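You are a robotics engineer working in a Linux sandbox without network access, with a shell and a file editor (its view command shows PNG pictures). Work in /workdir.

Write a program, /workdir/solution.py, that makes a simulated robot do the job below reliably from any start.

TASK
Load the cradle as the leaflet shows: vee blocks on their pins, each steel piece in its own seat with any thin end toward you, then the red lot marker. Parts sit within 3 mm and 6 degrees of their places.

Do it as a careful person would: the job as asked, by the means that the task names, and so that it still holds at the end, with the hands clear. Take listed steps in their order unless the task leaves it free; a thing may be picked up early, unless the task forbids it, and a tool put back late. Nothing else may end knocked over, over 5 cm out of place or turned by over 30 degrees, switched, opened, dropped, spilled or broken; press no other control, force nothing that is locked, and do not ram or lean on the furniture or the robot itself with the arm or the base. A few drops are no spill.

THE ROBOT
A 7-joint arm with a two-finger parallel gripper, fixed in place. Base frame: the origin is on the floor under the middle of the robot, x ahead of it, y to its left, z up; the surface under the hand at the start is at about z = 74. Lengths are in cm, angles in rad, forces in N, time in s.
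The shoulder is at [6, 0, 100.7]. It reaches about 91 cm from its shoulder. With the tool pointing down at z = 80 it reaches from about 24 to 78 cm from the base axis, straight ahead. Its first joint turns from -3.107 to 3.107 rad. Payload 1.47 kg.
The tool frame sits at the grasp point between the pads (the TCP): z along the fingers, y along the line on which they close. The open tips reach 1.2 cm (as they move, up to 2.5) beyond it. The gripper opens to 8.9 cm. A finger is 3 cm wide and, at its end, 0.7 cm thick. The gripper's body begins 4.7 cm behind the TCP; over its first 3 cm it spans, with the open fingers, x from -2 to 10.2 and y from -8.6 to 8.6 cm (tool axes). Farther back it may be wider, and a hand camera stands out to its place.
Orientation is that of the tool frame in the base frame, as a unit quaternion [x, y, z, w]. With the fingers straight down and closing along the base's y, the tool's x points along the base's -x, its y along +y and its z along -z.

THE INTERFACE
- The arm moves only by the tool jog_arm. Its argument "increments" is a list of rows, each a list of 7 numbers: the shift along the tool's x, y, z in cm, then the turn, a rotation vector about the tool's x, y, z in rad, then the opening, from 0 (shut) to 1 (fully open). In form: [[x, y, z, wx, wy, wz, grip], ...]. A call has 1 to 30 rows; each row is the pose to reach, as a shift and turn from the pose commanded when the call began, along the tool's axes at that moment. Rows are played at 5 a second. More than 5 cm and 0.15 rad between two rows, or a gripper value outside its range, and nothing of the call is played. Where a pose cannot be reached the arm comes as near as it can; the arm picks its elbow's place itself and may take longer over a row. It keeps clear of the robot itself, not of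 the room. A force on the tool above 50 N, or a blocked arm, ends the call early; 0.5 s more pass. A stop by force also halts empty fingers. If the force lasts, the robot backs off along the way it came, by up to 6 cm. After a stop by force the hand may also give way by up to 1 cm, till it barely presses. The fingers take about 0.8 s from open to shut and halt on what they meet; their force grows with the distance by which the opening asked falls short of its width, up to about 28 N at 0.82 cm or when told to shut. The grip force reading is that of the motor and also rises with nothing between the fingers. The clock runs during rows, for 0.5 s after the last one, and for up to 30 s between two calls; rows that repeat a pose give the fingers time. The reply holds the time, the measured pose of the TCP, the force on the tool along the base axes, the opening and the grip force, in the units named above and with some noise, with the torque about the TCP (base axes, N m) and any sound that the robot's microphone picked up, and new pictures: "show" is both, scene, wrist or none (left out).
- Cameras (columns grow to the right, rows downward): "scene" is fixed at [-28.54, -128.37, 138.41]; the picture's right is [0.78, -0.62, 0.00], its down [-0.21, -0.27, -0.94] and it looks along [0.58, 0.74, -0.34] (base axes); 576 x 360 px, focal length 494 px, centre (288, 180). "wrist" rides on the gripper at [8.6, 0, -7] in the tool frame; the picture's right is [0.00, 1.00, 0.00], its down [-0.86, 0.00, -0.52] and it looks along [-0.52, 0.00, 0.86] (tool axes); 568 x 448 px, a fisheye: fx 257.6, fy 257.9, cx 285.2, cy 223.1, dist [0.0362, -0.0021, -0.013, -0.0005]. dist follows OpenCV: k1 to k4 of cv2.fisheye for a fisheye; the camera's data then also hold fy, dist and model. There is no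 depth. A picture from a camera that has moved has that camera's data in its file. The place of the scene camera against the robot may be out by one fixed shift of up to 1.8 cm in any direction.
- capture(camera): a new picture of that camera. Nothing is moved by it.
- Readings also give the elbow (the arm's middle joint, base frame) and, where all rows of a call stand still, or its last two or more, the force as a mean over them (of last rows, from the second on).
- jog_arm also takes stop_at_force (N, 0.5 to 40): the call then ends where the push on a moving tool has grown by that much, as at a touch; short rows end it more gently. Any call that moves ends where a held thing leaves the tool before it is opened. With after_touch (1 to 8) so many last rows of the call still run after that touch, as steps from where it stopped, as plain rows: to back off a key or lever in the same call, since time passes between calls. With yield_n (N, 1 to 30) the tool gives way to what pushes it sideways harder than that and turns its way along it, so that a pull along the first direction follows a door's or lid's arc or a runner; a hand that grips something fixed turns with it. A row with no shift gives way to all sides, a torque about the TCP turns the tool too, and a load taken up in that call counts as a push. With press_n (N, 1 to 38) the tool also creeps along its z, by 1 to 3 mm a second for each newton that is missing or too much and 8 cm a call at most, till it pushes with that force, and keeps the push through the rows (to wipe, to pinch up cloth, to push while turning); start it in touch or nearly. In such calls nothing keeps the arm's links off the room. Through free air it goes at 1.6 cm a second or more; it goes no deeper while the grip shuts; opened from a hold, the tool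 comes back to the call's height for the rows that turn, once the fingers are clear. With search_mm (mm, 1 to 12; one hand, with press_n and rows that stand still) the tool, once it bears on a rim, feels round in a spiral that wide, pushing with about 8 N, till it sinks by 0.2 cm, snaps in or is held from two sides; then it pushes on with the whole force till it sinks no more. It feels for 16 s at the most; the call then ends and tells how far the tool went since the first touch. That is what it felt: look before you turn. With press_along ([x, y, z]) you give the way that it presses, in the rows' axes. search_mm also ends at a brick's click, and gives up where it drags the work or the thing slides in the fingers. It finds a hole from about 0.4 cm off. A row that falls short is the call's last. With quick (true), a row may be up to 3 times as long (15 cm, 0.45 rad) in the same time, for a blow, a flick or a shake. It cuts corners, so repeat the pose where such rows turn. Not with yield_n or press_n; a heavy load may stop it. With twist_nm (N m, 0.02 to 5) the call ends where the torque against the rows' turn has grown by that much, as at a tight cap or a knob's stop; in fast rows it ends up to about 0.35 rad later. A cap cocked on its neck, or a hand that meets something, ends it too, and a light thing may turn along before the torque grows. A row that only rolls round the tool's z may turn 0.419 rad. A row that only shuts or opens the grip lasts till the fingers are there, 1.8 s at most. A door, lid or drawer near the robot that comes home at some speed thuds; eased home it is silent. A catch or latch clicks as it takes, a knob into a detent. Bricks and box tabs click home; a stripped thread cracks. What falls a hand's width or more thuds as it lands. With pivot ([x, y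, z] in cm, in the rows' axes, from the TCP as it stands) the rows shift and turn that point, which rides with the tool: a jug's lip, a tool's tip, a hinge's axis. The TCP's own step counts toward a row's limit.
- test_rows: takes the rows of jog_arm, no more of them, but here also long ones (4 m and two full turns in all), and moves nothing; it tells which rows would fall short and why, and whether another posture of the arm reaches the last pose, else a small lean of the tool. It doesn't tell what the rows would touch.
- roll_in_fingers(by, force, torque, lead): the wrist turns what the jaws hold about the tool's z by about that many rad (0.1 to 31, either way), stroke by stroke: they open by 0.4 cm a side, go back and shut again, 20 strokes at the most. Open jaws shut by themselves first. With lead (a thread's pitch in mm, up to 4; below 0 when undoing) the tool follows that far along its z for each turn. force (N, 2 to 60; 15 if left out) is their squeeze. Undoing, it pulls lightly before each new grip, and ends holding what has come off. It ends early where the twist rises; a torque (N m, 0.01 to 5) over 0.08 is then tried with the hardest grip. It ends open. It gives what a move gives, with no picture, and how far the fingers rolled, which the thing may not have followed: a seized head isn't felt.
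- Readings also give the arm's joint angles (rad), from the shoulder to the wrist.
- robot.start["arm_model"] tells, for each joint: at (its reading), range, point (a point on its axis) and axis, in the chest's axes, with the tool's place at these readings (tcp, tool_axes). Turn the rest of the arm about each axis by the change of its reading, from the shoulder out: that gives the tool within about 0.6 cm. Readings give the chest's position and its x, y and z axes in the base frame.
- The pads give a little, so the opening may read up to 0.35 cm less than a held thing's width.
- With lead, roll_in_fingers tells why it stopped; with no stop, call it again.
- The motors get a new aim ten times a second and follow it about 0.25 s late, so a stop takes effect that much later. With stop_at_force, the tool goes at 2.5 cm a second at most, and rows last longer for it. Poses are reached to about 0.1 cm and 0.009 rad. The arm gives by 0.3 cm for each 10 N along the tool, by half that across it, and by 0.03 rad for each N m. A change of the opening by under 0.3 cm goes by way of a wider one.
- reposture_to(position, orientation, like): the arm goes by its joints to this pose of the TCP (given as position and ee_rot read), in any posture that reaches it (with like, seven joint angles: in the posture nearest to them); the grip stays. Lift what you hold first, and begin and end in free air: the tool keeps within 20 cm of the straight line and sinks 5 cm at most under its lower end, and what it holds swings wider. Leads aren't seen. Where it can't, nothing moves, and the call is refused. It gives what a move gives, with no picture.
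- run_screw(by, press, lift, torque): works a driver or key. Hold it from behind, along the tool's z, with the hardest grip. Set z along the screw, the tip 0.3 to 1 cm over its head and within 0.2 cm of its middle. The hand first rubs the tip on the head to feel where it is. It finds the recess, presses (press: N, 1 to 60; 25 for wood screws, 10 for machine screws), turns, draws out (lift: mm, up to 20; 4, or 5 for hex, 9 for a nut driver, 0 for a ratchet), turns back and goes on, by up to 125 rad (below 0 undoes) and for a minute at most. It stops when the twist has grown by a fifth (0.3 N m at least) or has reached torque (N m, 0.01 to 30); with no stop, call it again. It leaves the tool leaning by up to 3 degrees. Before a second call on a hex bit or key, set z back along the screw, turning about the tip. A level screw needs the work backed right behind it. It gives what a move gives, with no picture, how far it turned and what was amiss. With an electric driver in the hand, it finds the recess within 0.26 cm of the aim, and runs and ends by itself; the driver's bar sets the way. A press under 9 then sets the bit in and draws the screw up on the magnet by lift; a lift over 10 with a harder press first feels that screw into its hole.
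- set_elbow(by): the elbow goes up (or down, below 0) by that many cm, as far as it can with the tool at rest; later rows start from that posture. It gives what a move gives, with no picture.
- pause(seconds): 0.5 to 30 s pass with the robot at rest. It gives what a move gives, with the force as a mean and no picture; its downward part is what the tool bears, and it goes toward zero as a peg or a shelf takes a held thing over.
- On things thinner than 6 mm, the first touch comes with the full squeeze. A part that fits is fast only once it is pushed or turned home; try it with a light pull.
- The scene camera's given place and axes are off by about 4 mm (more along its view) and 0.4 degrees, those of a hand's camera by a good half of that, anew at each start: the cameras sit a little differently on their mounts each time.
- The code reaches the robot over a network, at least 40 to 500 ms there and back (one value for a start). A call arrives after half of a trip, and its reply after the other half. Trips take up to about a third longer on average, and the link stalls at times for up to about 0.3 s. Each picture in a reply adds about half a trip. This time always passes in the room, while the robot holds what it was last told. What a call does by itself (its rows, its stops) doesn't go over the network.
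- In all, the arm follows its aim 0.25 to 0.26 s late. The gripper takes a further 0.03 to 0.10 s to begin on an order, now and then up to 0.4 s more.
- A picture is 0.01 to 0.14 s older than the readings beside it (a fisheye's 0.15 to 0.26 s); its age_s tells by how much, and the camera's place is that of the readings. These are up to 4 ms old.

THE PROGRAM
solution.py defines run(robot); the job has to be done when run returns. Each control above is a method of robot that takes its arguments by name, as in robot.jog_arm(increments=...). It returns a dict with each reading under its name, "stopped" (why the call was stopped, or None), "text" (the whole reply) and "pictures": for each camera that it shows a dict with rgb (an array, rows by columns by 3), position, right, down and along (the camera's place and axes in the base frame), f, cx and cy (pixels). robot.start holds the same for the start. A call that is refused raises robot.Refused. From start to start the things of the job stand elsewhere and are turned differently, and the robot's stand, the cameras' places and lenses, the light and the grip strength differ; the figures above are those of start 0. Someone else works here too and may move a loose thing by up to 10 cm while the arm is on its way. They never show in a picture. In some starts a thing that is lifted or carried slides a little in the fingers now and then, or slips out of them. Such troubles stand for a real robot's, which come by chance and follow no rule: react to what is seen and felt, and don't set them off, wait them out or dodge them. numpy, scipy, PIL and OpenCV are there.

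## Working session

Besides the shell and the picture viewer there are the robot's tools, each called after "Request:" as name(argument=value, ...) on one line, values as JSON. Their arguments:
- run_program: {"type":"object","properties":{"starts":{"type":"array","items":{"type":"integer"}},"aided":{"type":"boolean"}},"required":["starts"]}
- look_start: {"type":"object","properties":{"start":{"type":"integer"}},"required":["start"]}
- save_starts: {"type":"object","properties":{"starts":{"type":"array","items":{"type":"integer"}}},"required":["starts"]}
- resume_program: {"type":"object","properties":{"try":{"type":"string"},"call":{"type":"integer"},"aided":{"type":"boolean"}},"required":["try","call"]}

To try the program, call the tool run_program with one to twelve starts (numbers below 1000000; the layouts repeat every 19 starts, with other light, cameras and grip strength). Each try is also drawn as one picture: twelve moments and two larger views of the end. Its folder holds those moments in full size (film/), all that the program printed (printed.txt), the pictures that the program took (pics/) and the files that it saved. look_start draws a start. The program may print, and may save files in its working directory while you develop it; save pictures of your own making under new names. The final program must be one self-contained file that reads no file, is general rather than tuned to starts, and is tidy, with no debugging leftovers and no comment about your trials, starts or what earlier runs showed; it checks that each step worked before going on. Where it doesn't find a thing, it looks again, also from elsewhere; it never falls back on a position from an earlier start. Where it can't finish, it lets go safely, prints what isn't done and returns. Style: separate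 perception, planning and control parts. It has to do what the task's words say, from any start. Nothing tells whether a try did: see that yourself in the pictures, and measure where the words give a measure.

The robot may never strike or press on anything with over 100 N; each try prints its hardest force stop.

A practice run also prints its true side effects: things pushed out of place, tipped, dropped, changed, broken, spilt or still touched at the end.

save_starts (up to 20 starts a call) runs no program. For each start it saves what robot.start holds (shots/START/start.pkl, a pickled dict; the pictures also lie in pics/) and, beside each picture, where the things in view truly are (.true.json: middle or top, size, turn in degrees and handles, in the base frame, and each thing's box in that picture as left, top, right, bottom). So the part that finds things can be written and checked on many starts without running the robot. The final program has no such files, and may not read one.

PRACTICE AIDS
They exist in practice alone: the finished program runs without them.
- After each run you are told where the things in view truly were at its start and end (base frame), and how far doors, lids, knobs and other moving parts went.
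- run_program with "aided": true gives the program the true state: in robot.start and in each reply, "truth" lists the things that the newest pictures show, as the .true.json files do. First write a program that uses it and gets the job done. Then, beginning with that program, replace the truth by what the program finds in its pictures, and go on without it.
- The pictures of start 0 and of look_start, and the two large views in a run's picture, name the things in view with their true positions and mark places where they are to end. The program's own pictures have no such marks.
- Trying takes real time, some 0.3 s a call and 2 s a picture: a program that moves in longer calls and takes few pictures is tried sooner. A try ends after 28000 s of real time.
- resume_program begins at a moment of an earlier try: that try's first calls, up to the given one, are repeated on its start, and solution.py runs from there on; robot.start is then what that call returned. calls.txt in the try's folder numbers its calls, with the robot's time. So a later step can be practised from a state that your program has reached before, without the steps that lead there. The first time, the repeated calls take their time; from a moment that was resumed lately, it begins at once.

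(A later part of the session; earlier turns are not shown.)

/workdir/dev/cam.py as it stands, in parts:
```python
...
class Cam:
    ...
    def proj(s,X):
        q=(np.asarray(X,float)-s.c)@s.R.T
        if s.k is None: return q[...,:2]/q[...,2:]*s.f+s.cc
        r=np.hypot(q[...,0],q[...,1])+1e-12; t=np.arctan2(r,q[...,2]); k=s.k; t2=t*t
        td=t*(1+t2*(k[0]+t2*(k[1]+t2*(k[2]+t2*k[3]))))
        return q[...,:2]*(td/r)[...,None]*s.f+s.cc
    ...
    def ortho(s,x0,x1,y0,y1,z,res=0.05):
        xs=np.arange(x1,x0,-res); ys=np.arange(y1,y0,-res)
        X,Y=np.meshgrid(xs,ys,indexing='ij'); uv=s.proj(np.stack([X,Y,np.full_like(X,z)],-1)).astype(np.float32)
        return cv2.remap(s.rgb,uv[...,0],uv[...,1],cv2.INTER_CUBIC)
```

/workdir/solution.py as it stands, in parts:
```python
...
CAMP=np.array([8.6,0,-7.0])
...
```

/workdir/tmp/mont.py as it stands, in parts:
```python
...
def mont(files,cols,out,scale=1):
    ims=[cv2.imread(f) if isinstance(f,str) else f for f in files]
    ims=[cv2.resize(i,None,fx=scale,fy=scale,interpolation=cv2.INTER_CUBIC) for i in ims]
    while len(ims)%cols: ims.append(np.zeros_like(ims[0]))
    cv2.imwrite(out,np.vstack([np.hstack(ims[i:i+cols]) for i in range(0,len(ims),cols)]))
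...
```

Request:
run_program(starts=[0], aided=true)

```text
start 0: the program ran to its end; ended at 89 s after 66 calls; force stops 0; side effects: none; picture: runs/005_start0/film.png
truly, at the start (base frame, cm): low vee block middle [81.9, 17.7, 75.3], turned 5.0 degrees; low vee block middle [40.4, 26.6, 75.3], turned -179.0 degrees; low vee block middle [46.3, 10.3, 75.3], turned -131.0 degrees; low vee block middle [72.9, 18.6, 75.3], turned 76.0 degrees; low vee block middle [42.1, 2.0, 75.3], turned -54.0 degrees; low vee block middle [67.2, 29.7, 75.3], turned 126.0 degrees; low vee block middle [48.1, -6.5, 75.3], turned 161.0 degrees; high vee block middle [37.0, -7.4, 75.6], turned -131.0 degrees; high vee block middle [64.4, 19.2, 75.6], turned -83.0 degrees; low vee block middle [57.1, 13.8, 75.3], turned -5.0 degrees; lot marker middle [48.9, 0.7, 76.2], turned 173.0 degrees; dark round blank middle [64.5, -33.4, 75.7], turned -116.0 degrees; bright round blank middle [46.0, -17.4, 75.3], turned 126.0 degrees; rusty stepped blank middle [68.2, -18.8, 75.5], turned 1.0 degrees; rusty stepped blank middle [40.6, -32.0, 75.5], turned 127.0 degrees; flanged shaft middle [64.1, -52.5, 75.7], turned 67.0 degrees
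truly, at the end (base frame, cm): low vee block middle [81.9, 17.7, 75.3], turned 5.0 degrees; low vee block middle [40.4, 26.6, 75.3], turned -179.0 degrees; low vee block middle [46.3, 10.3, 75.3], turned -131.0 degrees; low vee block middle [72.9, 18.6, 75.3], turned 76.0 degrees; low vee block middle [42.1, 2.0, 75.3], turned -54.0 degrees; low vee block middle [67.2, 29.7, 75.3], turned 126.0 degrees; low vee block middle [48.1, -6.5, 75.3], turned 161.0 degrees; high vee block middle [37.0, -7.4, 75.6], turned -131.0 degrees; high vee block middle [64.4, 19.2, 75.6], turned -83.0 degrees; low vee block middle [57.1, 13.8, 75.3], turned -5.0 degrees; lot marker middle [48.9, 0.7, 76.2], turned 173.0 degrees; dark round blank middle [64.5, -33.4, 75.7], turned -116.0 degrees; bright round blank middle [46.0, -17.4, 75.3], turned 126.0 degrees; rusty stepped blank middle [68.2, -18.8, 75.5], turned 1.0 degrees; rusty stepped blank middle [40.6, -32.0, 75.5], turned 127.0 degrees; flanged shaft middle [64.1, -52.5, 75.7], turned 67.0 degrees
 -0.286, 0.44, 0.726]
elbow: [15.56, 0.48, 128.83]
joints allow a turn about the tool's z of: [2.443, -4.363]
chest position: [-0.01, 0.0, 100.72]
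chest axes: [[1.0, 0.0, 0.0], [0.0, 1.0, 0.0], [0.0, 0.0, 1.0]]
stopped in row 10: the force on the tool changed by as much as was asked; the commanded pose now lies on the row's line, as far along as the tool got
  wait [39. 17. 73.] err [-0.05 -0.02  3.52] [ 0.002  -0.     -0.0004] F [0.4, 0.5, -0.2] None t 77.0 [-0.386, 0.162, 0.819, 2.606, -0.281, 0.438, 0.723] 2.21
zero [39. 17. 73.] err [-0.05 -0.02  3.52] [ 0.002  -0.     -0.0004] F [0.3, -0.4, 0.2] None t 78.0 [-0.386, 0.162, 0.819, 2.606, -0.281, 0.438, 0.723] 2.21
go [39. 17. 79.] err [-0.17 -0.1  -0.04] [ 0.002  -0.002  -0.0004] F [0.5, 0.2, 0.3] None t 78.9 [-0.443, 0.04, 0.909, 2.615, -0.065, 0.503, 0.564] 2.21
  wait [39. 17. 79.] err [-0.18 -0.09 -0.07] [ 0.002  -0.     -0.0004] F [-0.3, 0.0, -0.2] None t 80.2 [-0.442, 0.042, 0.908, 2.613, -0.068, 0.503, 0.565] 2.21
go [39. 17. 73.] err [0.1  0.03 3.44] [ 0.002  -0.     -0.0004] F [0.2, 0.0, 0.7] stopped in row 11: the force on the tool changed by as much as was asked; the commanded pose now lies on the row's line, as far along as the tool got t 84.8 [-0.384, 0.173, 0.812, 2.599, -0.297, 0.438, 0.731] 0.0
time: 84.8
position: [39.1, 17.03, 76.44]
ee_rot: [1.0, -0.021, 0.0, -0.001]
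contact_force: [0.2, 0.0, 0.7]
wrist_torque: [0.0, 0.0, 0.0]
opening: 0.0
grip_force: 23.0
joint angles: [-0.384, 0.173, 0.812, 2.599, -0.297, 0.438, 0.731]
elbow: [15.59, 0.28, 128.92]
joints allow a turn about the tool's z of: [2.443, -4.363]
chest position: [-0.01, 0.0, 100.72]
chest axes: [[1.0, 0.0, 0.0], [0.0, 1.0, 0.0], [0.0, 0.0, 1.0]]
stopped in row 11: the force on the tool changed by as much as was asked; the commanded pose now lies on the row's line, as far along as the tool got
  wait [39. 17. 73.] err [0.09 0.02 3.44] [ 0.002  -0.     -0.0004] F [-0.7, 1.0, -0.2] None t 86.1 [-0.384, 0.173, 0.813, 2.599, -0.295, 0.438, 0.731] 0.0
zero [39. 17. 73.] err [0.09 0.02 3.44] [ 0.002  -0.     -0.0004] F [-0.6, -0.3, -0.4] None t 87.0 [-0.384, 0.173, 0.813, 2.599, -0.295, 0.438, 0.731] 0.0
go [39. 17. 79.] err [ 0.08 -0.13  0.04] [ 0.002  -0.002  -0.0004] F [-0.1, -1.0, -0.1] None t 88.0 [-0.449, 0.044, 0.911, 2.606, -0.07, 0.508, 0.565] 0.0
  wait [39. 17. 79.] err [ 0.09 -0.12  0.05] [ 0.002  -0.     -0.0004] F [-0.4, 0.2, -0.5] None t 89.2 [-0.449, 0.045, 0.909, 2.604, -0.072, 0.51, 0.565] 0.0
36.25201463699341
```

```bash
cd /workdir/runs/005_start0; grep -E '^(go|  wait|zero)' printed.txt | sed 's/the force on the tool.*got//' | cut -c1-190; cd /workdir; python3 -c "
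import cv2,glob,sys
sys.path.append('tmp'); from mont import mont
import pickle
ims=[pickle.load(open(p,'rb'))[1]['pictures']['wrist']['rgb'][:,:,::-1].copy() for p in sorted(glob.glob('runs/005_start0/snap*'))]
mont(ims[:2]+ims[2::2]+ims[5:6],3,'tmp/m1.png',1)
"
```

```text
go [ 50. -20.  95.] err [ 0.02 -0.18  0.03] [0.    0.002 0.002] F [-0.7, -0.7, -0.2] None t 1.8 [-0.611, 0.066, 0.185, 2.012, -0.014, 1.065, 2.721] 8.9
  wait [ 50. -20.  95.] err [-0.01 -0.2   0.08] [0. 0. 0.] F [-0.7, 0.4, 0.0] None t 3.0 [-0.611, 0.065, 0.183, 2.014, -0.014, 1.065, 2.721] 8.9
  wait [ 50. -20.  95.] err [-0.01 -0.2   0.08] [0. 0. 0.] F [-0.2, -0.6, -0.4] None t 4.2 [-0.611, 0.065, 0.183, 2.014, -0.014, 1.065, 2.721] 8.9
go [ 50. -20.  95.] err [-0.05  0.    0.03] [ 0.0014  0.0014 -0.0006] F [0.2, -0.3, -0.3] None t 7.7 [-0.621, 0.061, 0.199, 2.018, -0.014, 1.065, 1.155] 8.9
  wait [ 50. -20.  95.] err [-0.05 -0.01  0.03] [ 0.0014  0.0014 -0.0006] F [0.2, 0.6, 0.1] None t 8.9 [-0.621, 0.061, 0.199, 2.018, -0.014, 1.065, 1.155] 8.9
  wait [ 50. -20.  95.] err [-0.05 -0.01  0.03] [ 0.0014  0.0014 -0.0006] F [0.1, -0.3, -0.2] None t 10.1 [-0.621, 0.061, 0.199, 2.018, -0.014, 1.065, 1.155] 8.9
go [50.  0. 95.] err [-0.02  0.06  0.08] [-0.0014  0.0014 -0.002 ] F [-0.6, -0.6, -0.4] None t 11.9 [-0.396, -0.086, 0.389, 2.178, 0.035, 1.044, 1.546] 8.9
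  wait [50.  0. 95.] err [-0.01  0.08  0.1 ] [ 0.0014  0.0014 -0.0006] F [-0.3, 0.8, -0.5] None t 13.1 [-0.396, -0.086, 0.387, 2.178, 0.038, 1.045, 1.543] 8.9
  wait [50.  0. 95.] err [-0.01  0.08  0.1 ] [ 0.0014  0.0014 -0.0006] F [0.0, -0.4, -0.5] None t 14.3 [-0.396, -0.086, 0.387, 2.178, 0.038, 1.045, 1.543] 8.9
go [50.  0. 85.] err [0.02 0.35 0.22] [ 0.0014  0.0014 -0.0006] F [0.0, 0.0, 1.1] None t 15.7 [-0.377, 0.079, 0.387, 2.314, -0.04, 0.757, 1.609] 8.9
  wait [50.  0. 85.] err [-0.07  0.35  0.17] [ 0.0014  0.0014 -0.0006] F [-1.4, -0.5, -0.7] None t 16.9 [-0.379, 0.077, 0.387, 2.318, -0.04, 0.754, 1.609] 8.9
go [50.1  0.  85. ] err [0.01 0.2  0.17] [ 0.0014  0.0014 -0.0006] F [0.5, -1.2, -0.5] None t 17.8 [-0.379, 0.082, 0.386, 2.311, -0.044, 0.756, 1.609] 8.9
  wait [50.1  0.  85. ] err [0.01 0.22 0.18] [ 0.0014  0.0014 -0.0006] F [0.5, -0.6, 0.1] None t 19.0 [-0.379, 0.082, 0.386, 2.313, -0.044, 0.756, 1.609] 8.9
go [50.2  0.  85. ] err [0.   0.15 0.02] [ 0.0014  0.0014 -0.0006] F [1.2, -0.3, -0.4] None t 20.0 [-0.379, 0.087, 0.384, 2.309, -0.045, 0.754, 1.609] 8.9
  wait [50.2  0.  85. ] err [0.   0.15 0.05] [ 0.0014  0.0014 -0.0006] F [-0.1, 0.0, 0.0] None t 21.2 [-0.379, 0.086, 0.384, 2.309, -0.045, 0.754, 1.609] 8.9
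go [50.2  0.1 85. ] err [0.   0.05 0.04] [ 0.0014  0.0014 -0.0006] F [0.4, -0.2, -1.2] None t 22.2 [-0.379, 0.086, 0.384, 2.309, -0.045, 0.754, 1.609] 8.9
  wait [50.2  0.1 85. ] err [0.   0.05 0.04] [ 0.0014  0.0014 -0.0006] F [-1.3, -0.3, 0.6] None t 23.4 [-0.379, 0.086, 0.384, 2.309, -0.045, 0.754, 1.609] 8.9
go [50.2   0.15 85.  ] err [0.15 0.02 0.06] [ 0.0028 -0.     -0.0006] F [0.8, 0.5, -0.4] None t 24.4 [-0.379, 0.091, 0.384, 2.304, -0.047, 0.754, 1.611] 8.9
  wait [50.2   0.15 85.  ] err [0.05 0.01 0.09] [ 0.0014  0.0014 -0.0006] F [0.2, -0.2, -0.1] None t 25.6 [-0.379, 0.087, 0.384, 2.307, -0.047, 0.754, 1.609] 8.9
go [50.2  0.1 85. ] err [0.05 0.05 0.09] [ 0.0014  0.0014 -0.0006] F [-1.0, -0.7, 1.3] None t 26.5 [-0.379, 0.089, 0.384, 2.307, -0.047, 0.754, 1.609] 8.9
  wait [50.2  0.1 85. ] err [0.05 0.06 0.09] [ 0.0014  0.0014 -0.0006] F [0.0, -0.8, 1.0] None t 27.8 [-0.379, 0.089, 0.384, 2.307, -0.047, 0.754, 1.609] 8.9
go [50.1  0.1 85. ] err [ 0.02  0.02 -0.02] [ 0.0014  0.0014 -0.0006] F [-0.4, 1.2, 0.1] None t 28.7 [-0.379, 0.086, 0.384, 2.314, -0.045, 0.75, 1.609] 8.9
  wait [50.1  0.1 85. ] err [ 0.02  0.03 -0.02] [ 0.0014  0.0014 -0.0006] F [0.3, 0.5, 0.5] None t 30.0 [-0.379, 0.086, 0.384, 2.313, -0.045, 0.75, 1.609] 8.9
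go [ 55. -10.  95.] err [ 0.07 -0.16 -0.08] [-0.0021 -0.004   0.0016] F [0.3, -0.2, 0.5] None t 33.5 [-0.642, 0.129, 0.459, 1.953, -0.066, 1.068, -0.115] 8.9
  wait [ 55. -10.  95.] err [ 0.07 -0.15 -0.09] [-0.0001 -0.004  -0.0004] F [0.1, -0.3, 0.4] None t 34.8 [-0.642, 0.129, 0.459, 1.953, -0.066, 1.068, -0.113] 8.9
go [40. 15. 95.] err [ 0.13 -0.01  0.01] [ 0.      0.     -0.0004] F [-0.9, 0.3, -0.2] None t 37.9 [-0.319, -0.398, 0.674, 2.396, 0.278, 1.077, 0.222] 8.9
  wait [40. 15. 95.] err [ 0.14 -0.02  0.01] [ 0.002  -0.     -0.0004] F [-0.4, 0.0, 0.0] None t 39.1 [-0.321, -0.398, 0.674, 2.396, 0.278, 1.077, 0.222] 8.9
go [39. 17. 80.] err [ 0.01  0.01 -0.09] [ 0.002  -0.     -0.0004] F [0.5, -0.4, 0.5] None t 41.4 [-0.426, 0.002, 0.901, 2.601, -0.002, 0.539, 0.518] 8.9
  wait [39. 17. 80.] err [ 0.01  0.   -0.09] [ 0.002  -0.     -0.0004] F [0.2, 0.1, 0.4] None t 42.6 [-0.426, 0.002, 0.901, 2.601, -0.002, 0.538, 0.517] 8.9
go [39. 17. 73.] err [0.   0.07 2.24] [ 0.      0.     -0.0004] F [0.0, 0.0, 1.6] stopped in row 18:  t 48.5 [-0.326, 0.218, 0.744, 2.597, -0.379, 0.408, 0.794] 8.9
  wait [39. 17. 73.] err [-0.01  0.06  2.24] [ 0.      0.     -0.0004] F [1.2, 0.2, -0.1] None t 49.8 [-0.328, 0.218, 0.744, 2.597, -0.377, 0.408, 0.794] 8.9
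zero [39. 17. 73.] err [-0.01  0.06  2.24] [ 0.      0.     -0.0004] F [0.7, -0.2, 0.5] None t 50.7 [-0.328, 0.218, 0.744, 2.597, -0.377, 0.408, 0.794] 8.9
go [39. 17. 79.] err [-0.06 -0.11 -0.04] [ 0.002  -0.002  -0.0004] F [-0.3, -0.5, 0.3] None t 51.7 [-0.435, 0.044, 0.899, 2.609, -0.068, 0.504, 0.565] 8.9
  wait [39. 17. 79.] err [-0.04 -0.1  -0.05] [ 0.002  -0.     -0.0004] F [-0.6, -0.2, -0.2] None t 52.9 [-0.435, 0.045, 0.899, 2.608, -0.072, 0.506, 0.567] 8.9
go [39. 17. 73.] err [-0.07 -0.1   2.95] [ 0.      0.     -0.0004] F [-0.3, 0.2, 1.0] stopped in row 12:  t 57.8 [-0.365, 0.187, 0.787, 2.604, -0.323, 0.424, 0.75] 6.68
  wait [39. 17. 73.] err [-0.07 -0.1   2.95] [ 0.      0.     -0.0004] F [-0.2, -0.7, 0.9] None t 59.1 [-0.365, 0.185, 0.787, 2.604, -0.323, 0.424, 0.75] 6.68
zero [39. 17. 73.] err [-0.07 -0.1   2.95] [ 0.      0.     -0.0004] F [-0.2, 0.5, 1.1] None t 60.0 [-0.365, 0.185, 0.787, 2.604, -0.323, 0.424, 0.75] 6.68
go [39. 17. 79.] err [-0.1   0.09 -0.01] [ 0.002  -0.002  -0.0004] F [0.0, -0.2, -0.2] None t 60.9 [-0.435, 0.044, 0.906, 2.608, -0.07, 0.506, 0.572] 6.68
  wait [39. 17. 79.] err [-0.07  0.1  -0.03] [ 0.002  -0.     -0.0004] F [0.1, 0.3, 0.3] None t 62.1 [-0.435, 0.045, 0.904, 2.606, -0.073, 0.506, 0.574] 6.68
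go [39. 17. 73.] err [0.04 0.06 3.36] [ 0.002  -0.     -0.0004] F [-0.3, 0.0, 0.6] stopped in row 11:  t 66.9 [-0.377, 0.175, 0.806, 2.601, -0.298, 0.436, 0.737] 4.48
  wait [39. 17. 73.] err [0.03 0.05 3.36] [ 0.002  -0.     -0.0004] F [-0.8, -0.3, -0.1] None t 68.1 [-0.377, 0.175, 0.806, 2.601, -0.298, 0.436, 0.735] 4.48
zero [39. 17. 73.] err [0.03 0.05 3.36] [ 0.002  -0.     -0.0004] F [-0.5, 0.7, 0.6] None t 69.0 [-0.377, 0.175, 0.806, 2.601, -0.298, 0.436, 0.735] 4.48
go [39. 17. 79.] err [-0.05 -0.12 -0.23] [ 0.002  -0.002  -0.0004] F [-0.2, -0.6, -1.2] None t 70.0 [-0.44, 0.052, 0.901, 2.611, -0.084, 0.499, 0.576] 4.48
  wait [39. 17. 79.] err [-0.03 -0.11 -0.24] [ 0.002  -0.     -0.0004] F [-0.1, 0.0, 0.4] None t 71.2 [-0.438, 0.054, 0.899, 2.609, -0.087, 0.499, 0.578] 4.48
go [39. 17. 73.] err [0.02 0.06 3.53] [ 0.      0.     -0.0004] F [-0.5, -0.7, 0.6] stopped in row 10:  t 75.8 [-0.384, 0.166, 0.815, 2.602, -0.286, 0.44, 0.726] 2.21
  wait [39. 17. 73.] err [-0.05 -0.02  3.52] [ 0.002  -0.     -0.0004] F [0.4, 0.5, -0.2] None t 77.0 [-0.386, 0.162, 0.819, 2.606, -0.281, 0.438, 0.723] 2.21
zero [39. 17. 73.] err [-0.05 -0.02  3.52] [ 0.002  -0.     -0.0004] F [0.3, -0.4, 0.2] None t 78.0 [-0.386, 0.162, 0.819, 2.606, -0.281, 0.438, 0.723] 2.21
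go [39. 17. 79.] err [-0.17 -0.1  -0.04] [ 0.002  -0.002  -0.0004] F [0.5, 0.2, 0.3] None t 78.9 [-0.443, 0.04, 0.909, 2.615, -0.065, 0.503, 0.564] 2.21
  wait [39. 17. 79.] err [-0.18 -0.09 -0.07] [ 0.002  -0.     -0.0004] F [-0.3, 0.0, -0.2] None t 80.2 [-0.442, 0.042, 0.908, 2.613, -0.068, 0.503, 0.565] 2.21
go [39. 17. 73.] err [0.1  0.03 3.44] [ 0.002  -0.     -0.0004] F [0.2, 0.0, 0.7] stopped in row 11:  t 84.8 [-0.384, 0.173, 0.812, 2.599, -0.297, 0.438, 0.731] 0.0
  wait [39. 17. 73.] err [0.09 0.02 3.44] [ 0.002  -0.     -0.0004] F [-0.7, 1.0, -0.2] None t 86.1 [-0.384, 0.173, 0.813, 2.599, -0.295, 0.438, 0.731] 0.0
zero [39. 17. 73.] err [0.09 0.02 3.44] [ 0.002  -0.     -0.0004] F [-0.6, -0.3, -0.4] None t 87.0 [-0.384, 0.173, 0.813, 2.599, -0.295, 0.438, 0.731] 0.0
go [39. 17. 79.] err [ 0.08 -0.13  0.04] [ 0.002  -0.002  -0.0004] F [-0.1, -1.0, -0.1] None t 88.0 [-0.449, 0.044, 0.911, 2.606, -0.07, 0.508, 0.565] 0.0
  wait [39. 17. 79.] err [ 0.09 -0.12  0.05] [ 0.002  -0.     -0.0004] F [-0.4, 0.2, -0.5] None t 89.2 [-0.449, 0.045, 0.909, 2.604, -0.072, 0.51, 0.565] 0.0
```

View /workdir/tmp/m1.png

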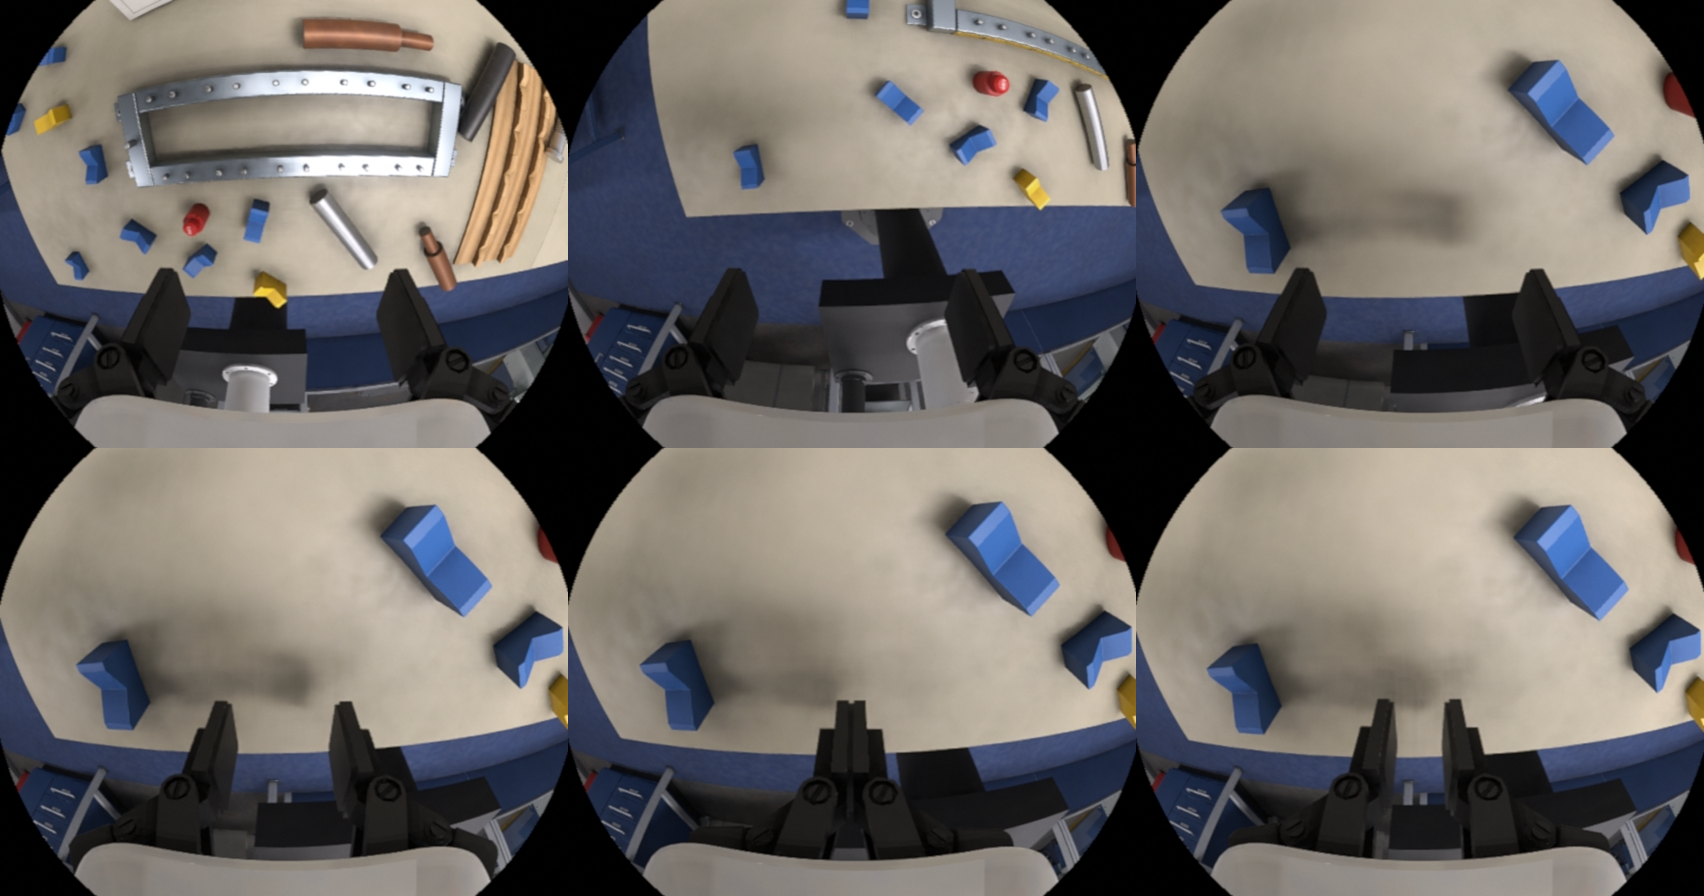

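View /workdir/runs/005_start0/film.png

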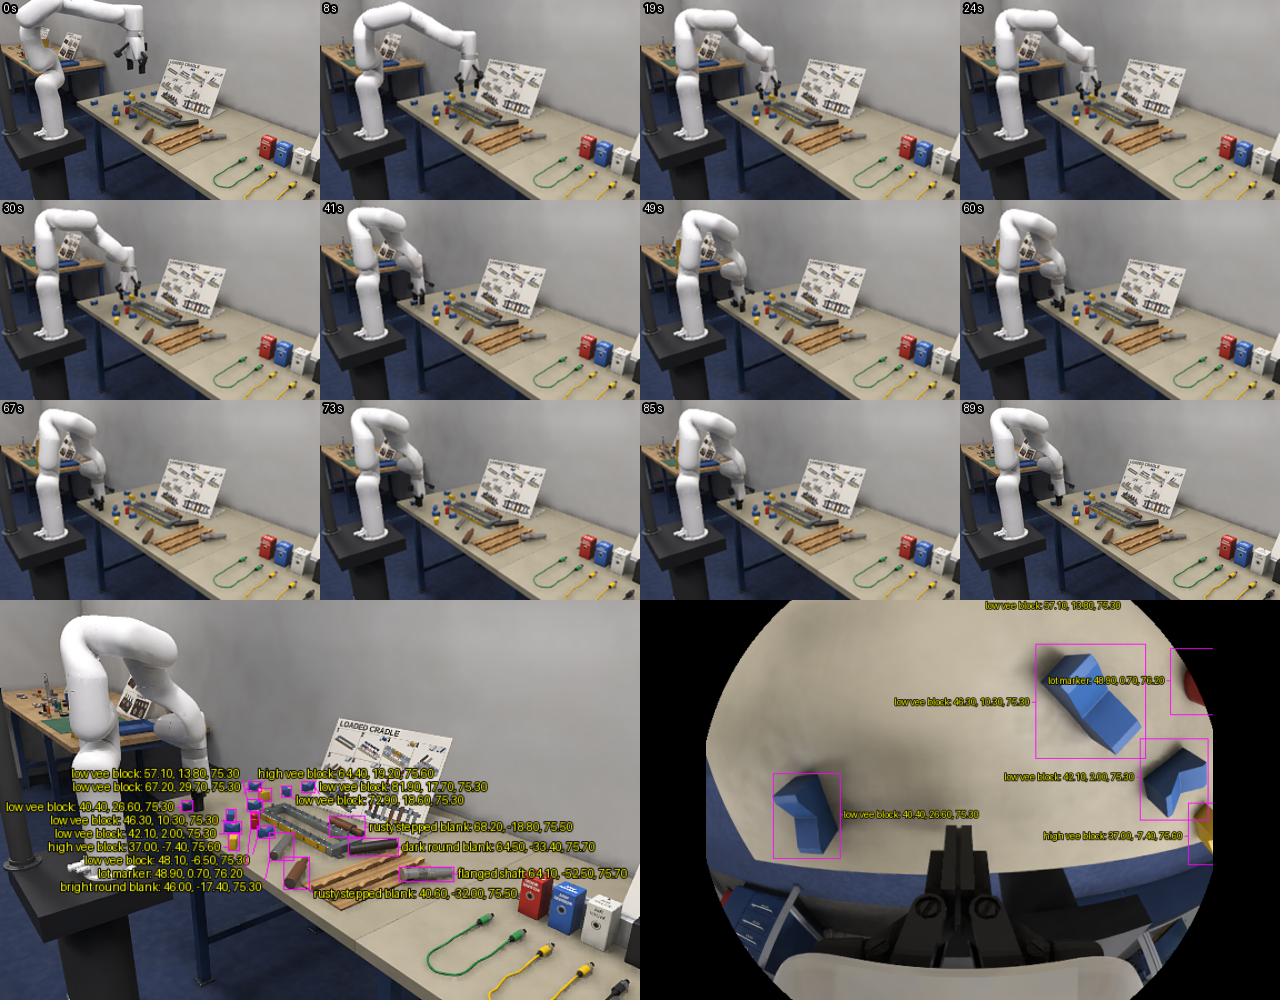

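```bash
cd /workdir/dev; cat > geo0.py <<'E'
from cam import *; import pickle,glob
from scipy.optimize import least_squares
from scipy.spatial.transform import Rotation as Rot
S=[pickle.load(open(p,'rb'))[1]['pictures']['wrist'] for p in sorted(glob.glob('../runs/003_start0/snap*'))]
S+= [pickle.load(open(p,'rb'))[1]['pictures']['wrist'] for p in sorted(glob.glob('../runs/005_start0/snap*'))]
def uv(x,y):
    x=x%966; y=y%762
    return np.array([567-((x+.5)/1.7-.5),447-((y+.5)/1.7-.5)])
obs=[]
def add(v,rail,k0,pts):
    for i,p in enumerate(pts):
        if p: obs.append((v,rail,k0+i,uv(*p)))
add(7,1,0,[(264,399),(301,399),(353,400),(393,400),(450,401),(492,401),(549,401),(589,401),(642,401),(678,400)])
add(7,-1,0,[(257,526),(293,530),(347,534),(389,536),(448,538),(492,538),(551,537),(593,535),(648,531),(684,528)])
add(9,-1,0,[(144,1279),(194,1287),(277,1296),(347,1303),(456,1307),(537,1306),(641,1300),(707,1294),(783,1282),(828,1274)])
add(9,1,0,[(168,1075),(216,1072),None,(360,1065),(458,1064),(530,1063),(625,1067),None,(762,1074),(807,1078)])
add(8,-1,6,[(1211,549),(1279,557),(1387,565),(1468,566)]); add(8,1,6,[(1229,320),(1293,317),(1392,316),(1466,316)])
add(10,-1,0,[(1451,1318),(1531,1317),(1634,1309),(1698,1302)]); add(10,1,0,[(1452,1069),(1525,1070),(1619,1075),(1680,1078)])
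add(12,-1,0,[(1122,341),(1167,338),(1244,336),(1308,335),(1405,334),(1477,335),(1575,338),(1640,341),(1717,344),(1763,347)])
add(12,1,3,[(1344,200),(1416,199),(1470,199),(1545,201),(1595,205)])
add(11,-1,0,[(499,344),(573,344),(667,347),(726,349)]); add(11,1,0,[(494,204),(549,205),(622,210)])
add(11,0,0,[(415,251)]); add(10,0,0,[(1346,1184)]); add(9,0,0,[(93,1170)]); add(12,0,0,[(1104,269)]); add(7,0,0,[(213,457)])
def cam(v,m):
    c=Cam(S[v]); c.c=c.c+m[:3]@c.R; c.R=Rot.from_rotvec(m[3:6]).as_matrix().T@c.R; return c
def res(x):
    r=[]
    for v,rail,k,p in obs:
        if rail: l=np.array([rail*x[4],(2-k//2)*x[5]+(0.5-k%2)*x[6],0])
        else: l=np.array([0,x[7],x[8]])
        X=Rot.from_rotvec([0,0,x[3]]).apply(l)+x[:3]
        r+=list(cam(v,x[9:]).proj(X)-p)
    return np.r_[r,x[9:12]/0.4,x[12:]/0.008]
o=least_squares(res,np.r_[58,-11,77,0,4.4,6,2.4,16,.5,np.zeros(6)]); print(o.x.round(3),np.std(o.fun))
m=o.x[9:]
ims=[cam(v,m).ortho(o.x[0]-8,o.x[0]+8,o.x[1]-22,o.x[1]+22,o.x[2]-0.7,0.025) for v in (7,9,12,16)]
cv2.imwrite('../tmp/m1.png',np.vstack(ims[1:])[:,:,::-1])
E
python3 geo0.py
```

```text
[ 5.9141e+01 -1.1288e+01  7.7159e+01 -0.0000e+00  4.1880e+00  6.1990e+00
  2.5970e+00  1.7002e+01  5.7500e-01 -1.9200e-01 -1.6000e-01  7.0800e-01
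 -5.0000e-03 -3.0000e-03 -2.0000e-03] 0.6262788134487435
```

View /workdir/tmp/m1.png

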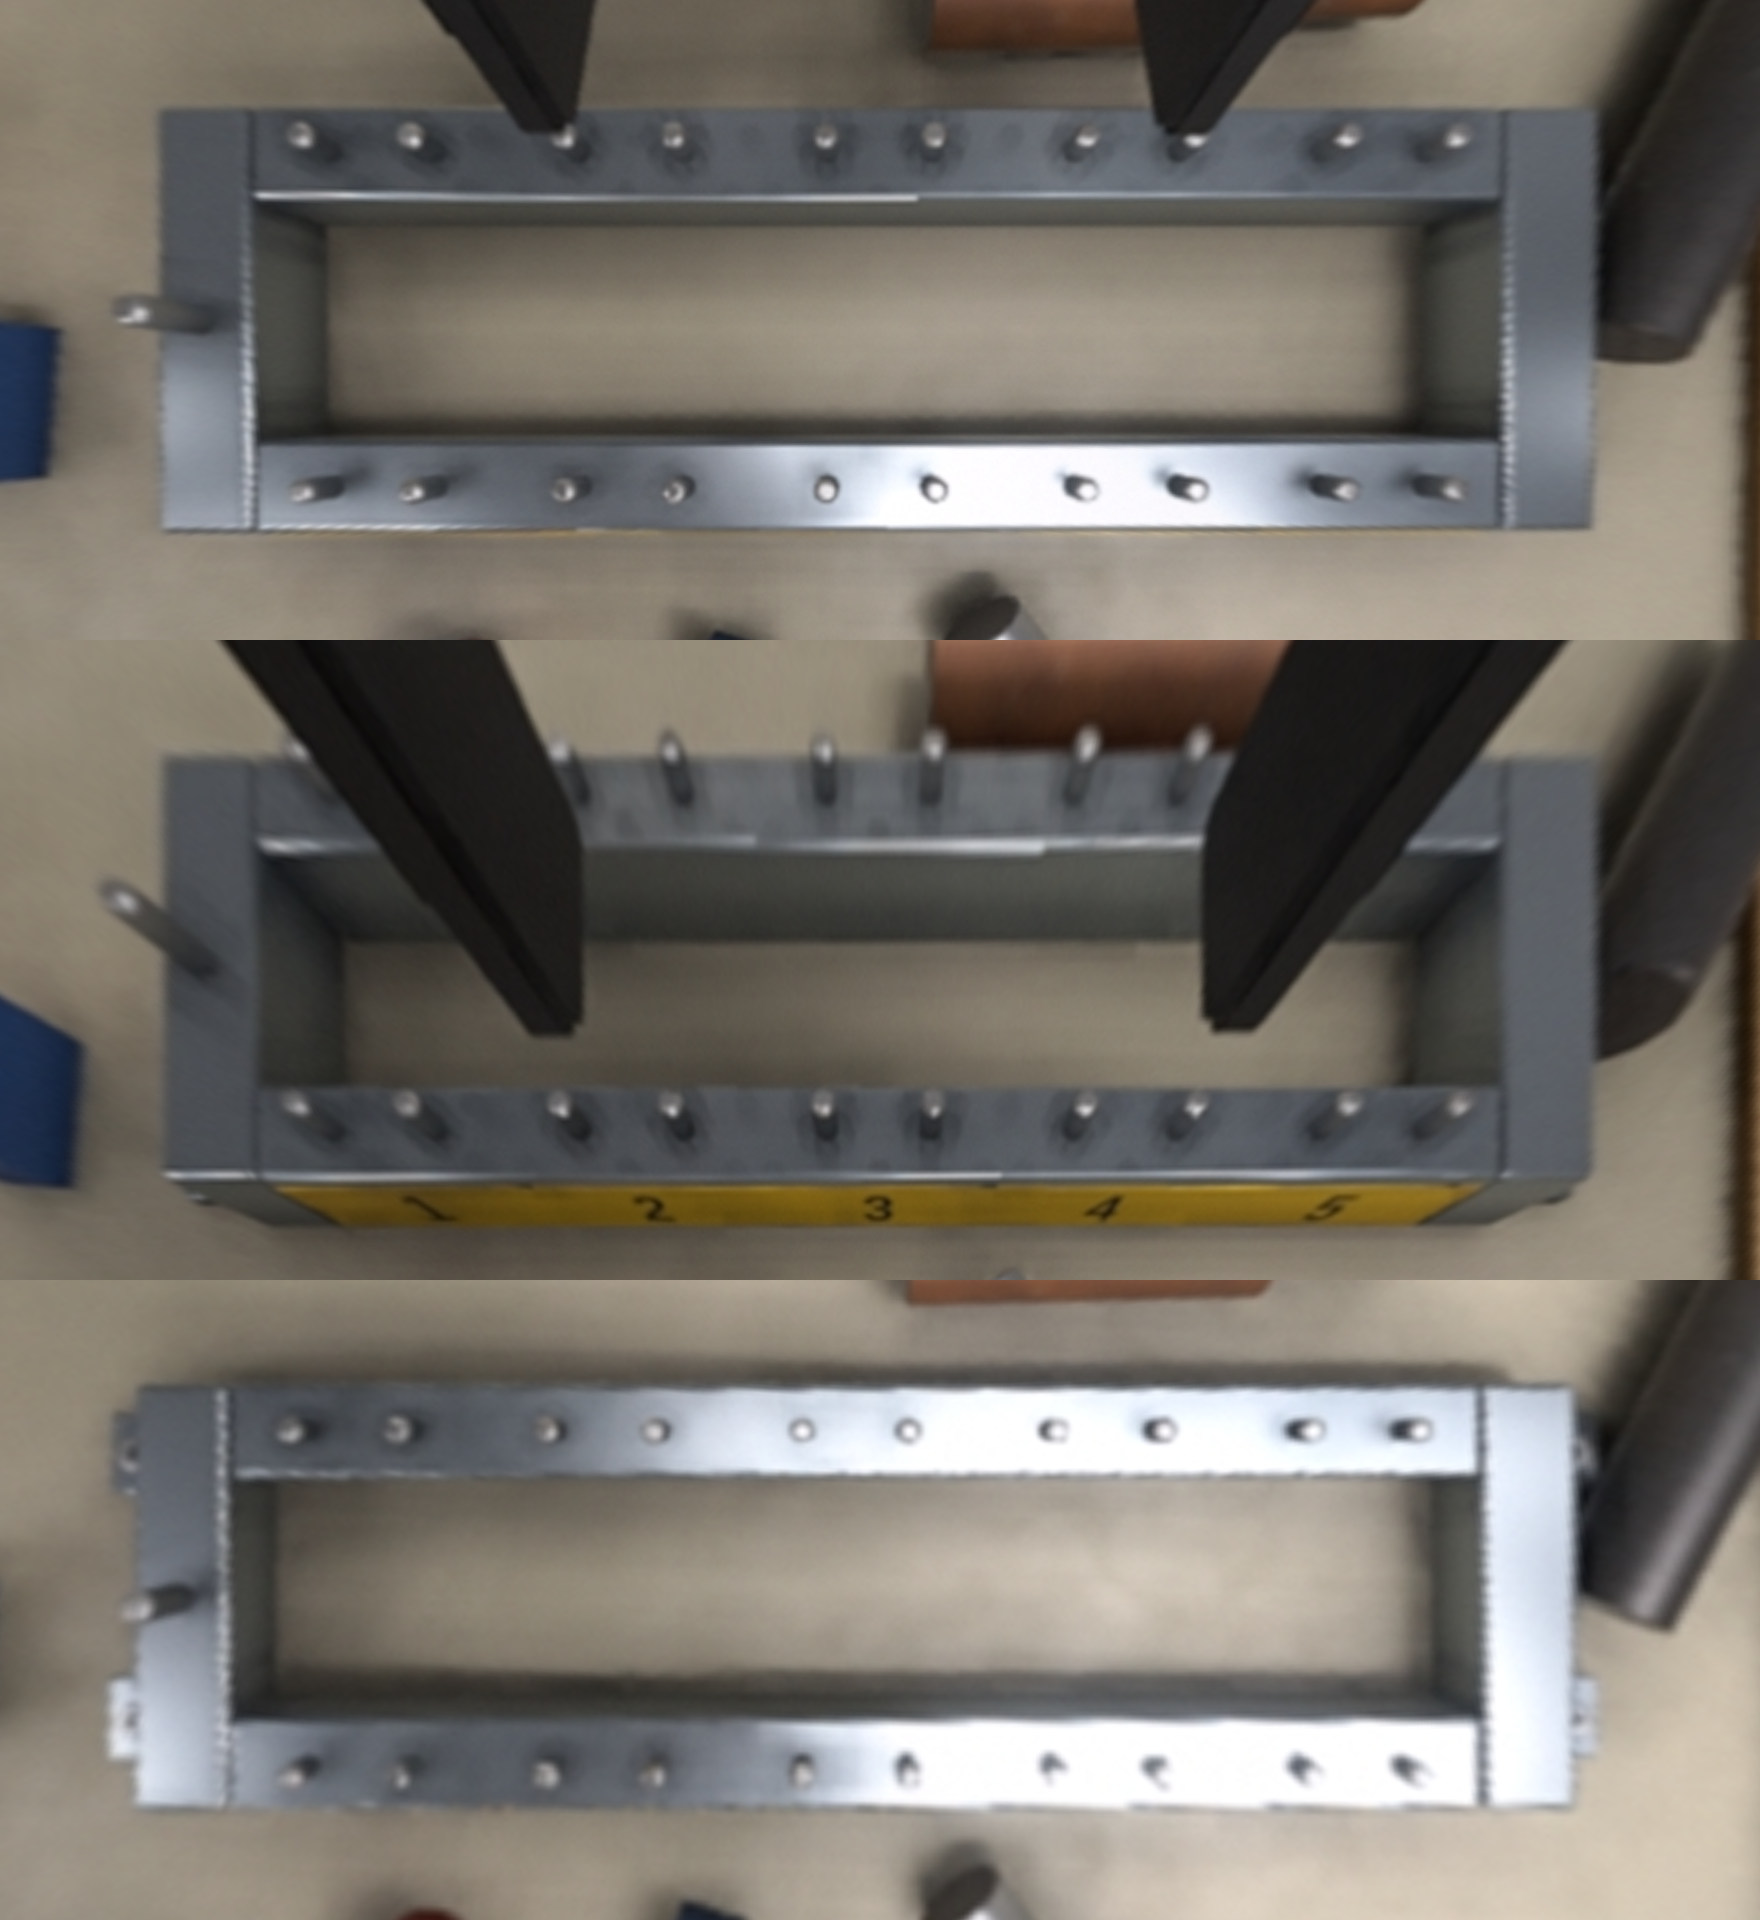

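```bash
cd /workdir/dev; cat > coarse.py <<'E'
def find_cradle(cam):
    res=0.4
    xs=np.arange(10,110,res); ys=np.arange(-80,80,res); X,Y=np.meshgrid(xs,ys,indexing='ij')
    uv=cam.proj(np.stack([X,Y,np.full_like(X,76.)],-1)).astype(np.float32)
    im=cv2.remap(cv2.GaussianBlur(cam.rgb,(0,0),0.8),uv[...,0],uv[...,1],cv2.INTER_LINEAR).astype(np.float32)+4
    a=np.log(im[...,0]/im[...,1]); b=np.log(im[...,2]/im[...,1]); g=im[...,1]
    ok=(g>100)&(uv[...,1]<330)&(im.max(-1)<257)&(b<-0.03)
    H,ea,eb=np.histogram2d(a[ok],b[ok],bins=60,range=[[-.3,.3],[-.5,.1]]); H=cv2.GaussianBlur(H,(0,0),1.5)
    i,j=np.unravel_index(H.argmax(),H.shape); a-=ea[i]+.005; b-=eb[j]+.005
    T=((np.hypot(a,b)<0.07)&(g>60)).astype(np.float32); S=((b-a>0.1)&(b-a<0.7)&(g>45)).astype(np.float32)
    best=(-9,)
    k=np.arange(-55,56)*res; KX,KY=np.meshgrid(k,k,indexing='ij')
    for ang in np.radians(np.arange(-90,90,3)):
        u=np.abs(KX*np.cos(ang)+KY*np.sin(ang)); v=np.abs(-KX*np.sin(ang)+KY*np.cos(ang))
        d=np.maximum(u-4.2,v-16.8)
        ring=(np.abs(d)<1.0).astype(np.float32); hole=(d<-2.5).astype(np.float32); out=((d>1.8)&(d<3.5)).astype(np.float32)
        sc=cv2.filter2D(S-T,-1,ring/ring.sum()-0.5*hole/hole.sum()-0.5*out/out.sum())/2
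        i,j=np.unravel_index(sc.argmax(),sc.shape)
        if sc[i,j]>best[0]: best=(sc[i,j],xs[i],ys[j],ang)
    return best
E
cat > t1.py <<'E'
from cam import *; import pickle
exec(open('coarse.py').read())
for s in range(19):
    print(s,[np.round(find_cradle(Cam(pickle.load(open(f'../shots/{k}/start.pkl','rb'))['pictures']['wrist'])),2) for k in (s,s+19)])
E
python3 t1.py
cat > collect.py <<'E'
import pickle,time
from scipy.spatial.transform import Rotation as Rot
def rv(v): return Rot.from_rotvec(v).as_matrix()
def Rz(a): return rv([0,0,a])
R0=np.diag([1.,-1,-1]); SH=np.array([6,0,0.]); CAMP=np.array([8.6,0,-7.0])
def topolar(p,R):
    az=np.arctan2(p[1],p[0]-6); M=Rz(-az)@R@R0; z=M[:,2]
    ax=np.cross([0,0,1],z); s=np.linalg.norm(ax); sw=ax*(np.arctan2(s,z[2])/s) if s>1e-9 else ax
    T=rv(sw).T@M
    return np.array([az,np.hypot(p[0]-6,p[1]),p[2],sw[0],sw[1],np.arctan2(T[1,0],T[0,0])])
def frompolar(q):
    return np.array([6+q[1]*np.cos(q[0]),q[1]*np.sin(q[0]),q[2]]),Rz(q[0])@rv([q[3],q[4],0])@Rz(q[5])@R0
class Arm:
    def __init__(s,robot):
        s.r=robot; s.grip=1.0; s.upd(robot.start); s.cp,s.cR=s.p,s.R; s.shots=[]
    def upd(s,rep):
        s.rep=rep; s.p=np.array(rep['position']); s.R=Rot.from_quat(rep['ee_rot']).as_matrix(); return rep
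    def play(s,poses,**kw):
        rows=[[*map(float,s.cR.T@(p-s.cp)),*map(float,Rot.from_matrix(s.cR.T@R).as_rotvec()),s.grip] for p,R in poses]
        s.upd(s.r.jog_arm(increments=rows,**kw)); s.cp,s.cR=poses[-1]
        e=np.linalg.norm(s.p-s.cp); ea=Rot.from_matrix(s.cR.T@s.R).magnitude()
        if e>1 or ea>0.02 or s.rep['stopped']:
            print('OFF',e,ea,s.rep['text']); s.cp,s.cR=s.p,s.R
    def go(s,p,R,**kw):
        a=topolar(s.cp,s.cR); b=topolar(p,R); j7=s.rep['joint angles'][6]
        a[5]+=2*np.pi*np.round((-j7-a[5])/(2*np.pi)); d=b-a
        n=int(np.ceil(max(1e-3,np.linalg.norm([d[0]*max(a[1],b[1]),d[1],d[2]])/4.5,(abs(d[0]+d[5])+np.hypot(d[3],d[4])+0.6*abs(d[0]))/0.14)))
        poses=[frompolar(a+d*k/n) for k in range(1,n+1)]; poses+=poses[-1:]*2
        while len(poses)>20: s.play(poses[:20]); poses=poses[20:]
        s.play(poses,**kw)
    def shot(s,p,R,name):
        s.go(np.array(p,float),R,show='wrist'); s.shots.append((name,s.rep)); return Cam(s.rep['pictures']['wrist'])
def run(robot):
    a=Arm(robot)
    best=(-9,)
    for az in (-0.1,0.6):
        c=a.shot(*frompolar([az,42,110,0,-0.45,0]),'over')
        best=max(best,find_cradle(c)); print(best)
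        if best[0]>0.6: break
    print(a.rep['joint angles']); a.upd(robot.set_elbow(by=20)); print(a.rep['joint angles'],a.p-a.cp)
    O=np.array([best[1],best[2],74]); F=Rz(best[3])
    def view(u,v,h,yaw,tilt,name):
        R=F@Rz(yaw)@rv([0,-tilt,0])@R0
        a.shot(O+F@[u,v,h]-R@CAMP,R,name)
    for u,v in ((-10,30),(5,28),(-8,8),(-8,-12),(-10,-35),(5,-33)):
        p=O+F@[u,v,0]; az=np.arctan2(p[1],p[0]-6)
        view(u,v,30,0.6*(az-best[3]),0.45,'survey')
    view(2,-16,19,-np.pi/2,0,'cal')
    view(-4,0,17,-np.pi/2,0,'cal')
    view(-9,-6,19,-2.3,0,'cal')
    view(9,0,19,0,0,'cal')
    view(-8,0,19,0,0.6,'cal')
    view(4,0,17,np.pi/2,0,'cal')
    view(-2,18,19,np.pi/2,0,'cal')
    pickle.dump((best,robot.start,a.shots),open('shots.pkl','wb'))
E
cd ..; cat dev/cam.py dev/coarse.py dev/collect.py > solution.py
```

```text
0 [array([  0.9,  59.2, -10.8,   0. ]), array([  0.93,  58.8 , -11.2 ,   0.  ])]
1 [array([  0.97,  58.8 , -10.8 ,   0.  ]), array([  0.94,  58.8 , -11.6 ,   0.  ])]
2 [array([  0.9,  49.2, -26. ,   0. ]), array([  0.89,  49.2 , -26.  ,   0.  ])]
3 [array([  0.95,  48.8 , -16.4 ,   0.  ]), array([  0.9,  49.2, -16. ,   0. ])]
4 [array([  0.92,  58.8 , -16.  ,   0.  ]), array([  0.57,  58.8 , -16.  ,   0.  ])]
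5 [array([ 0.97, 44.  , 18.8 ,  0.  ]), array([ 0.95, 44.4 , 19.2 ,  0.  ])]
6 [array([  0.51,  53.2 , -21.6 ,   0.  ]), array([  0.98,  53.6 , -21.2 ,   0.  ])]
7 [array([  0.94,  54.  , -11.6 ,   0.  ]), array([  0.92,  54.  , -11.2 ,   0.  ])]
8 [array([  0.94,  59.2 , -10.8 ,   0.  ]), array([  0.94,  58.8 , -10.8 ,   0.  ])]
9 [array([  0.93,  54.  , -21.6 ,   0.  ]), array([  0.97,  53.6 , -21.2 ,   0.  ])]
10 [array([  0.96,  49.2 , -21.2 ,   0.  ]), array([  0.93,  49.2 , -21.6 ,   0.  ])]
11 [array([  0.88,  59.2 , -11.2 ,   0.  ]), array([  0.93,  59.2 , -10.4 ,   0.  ])]
12 [array([  0.96,  59.2 , -16.4 ,   0.  ]), array([  0.91,  59.2 , -16.  ,   0.  ])]
13 [array([ 0.94, 54.  ,  8.8 ,  0.  ]), array([ 0.9, 53.6,  8.4,  0. ])]
14 [array([ 0.78, 63.6 , -6.  ,  0.  ]), array([ 0.87, 64.4 , -5.6 ,  0.  ])]
15 [array([ 0.95, 54.  , -6.  ,  0.  ]), array([ 0.96, 54.  , -6.  ,  0.  ])]
16 [array([  0.97,  48.8 , -20.8 ,   0.  ]), array([  0.63,  49.6 , -20.8 ,   0.  ])]
17 [array([ 0.84, 52.4 , 24.  ,  0.79]), array([ 0.97, 53.2 , 23.2 ,  0.79])]
18 [array([  0.98,  48.8 , -11.2 ,   0.  ]), array([  0.97,  49.2 , -11.2 ,   0.  ])]
```

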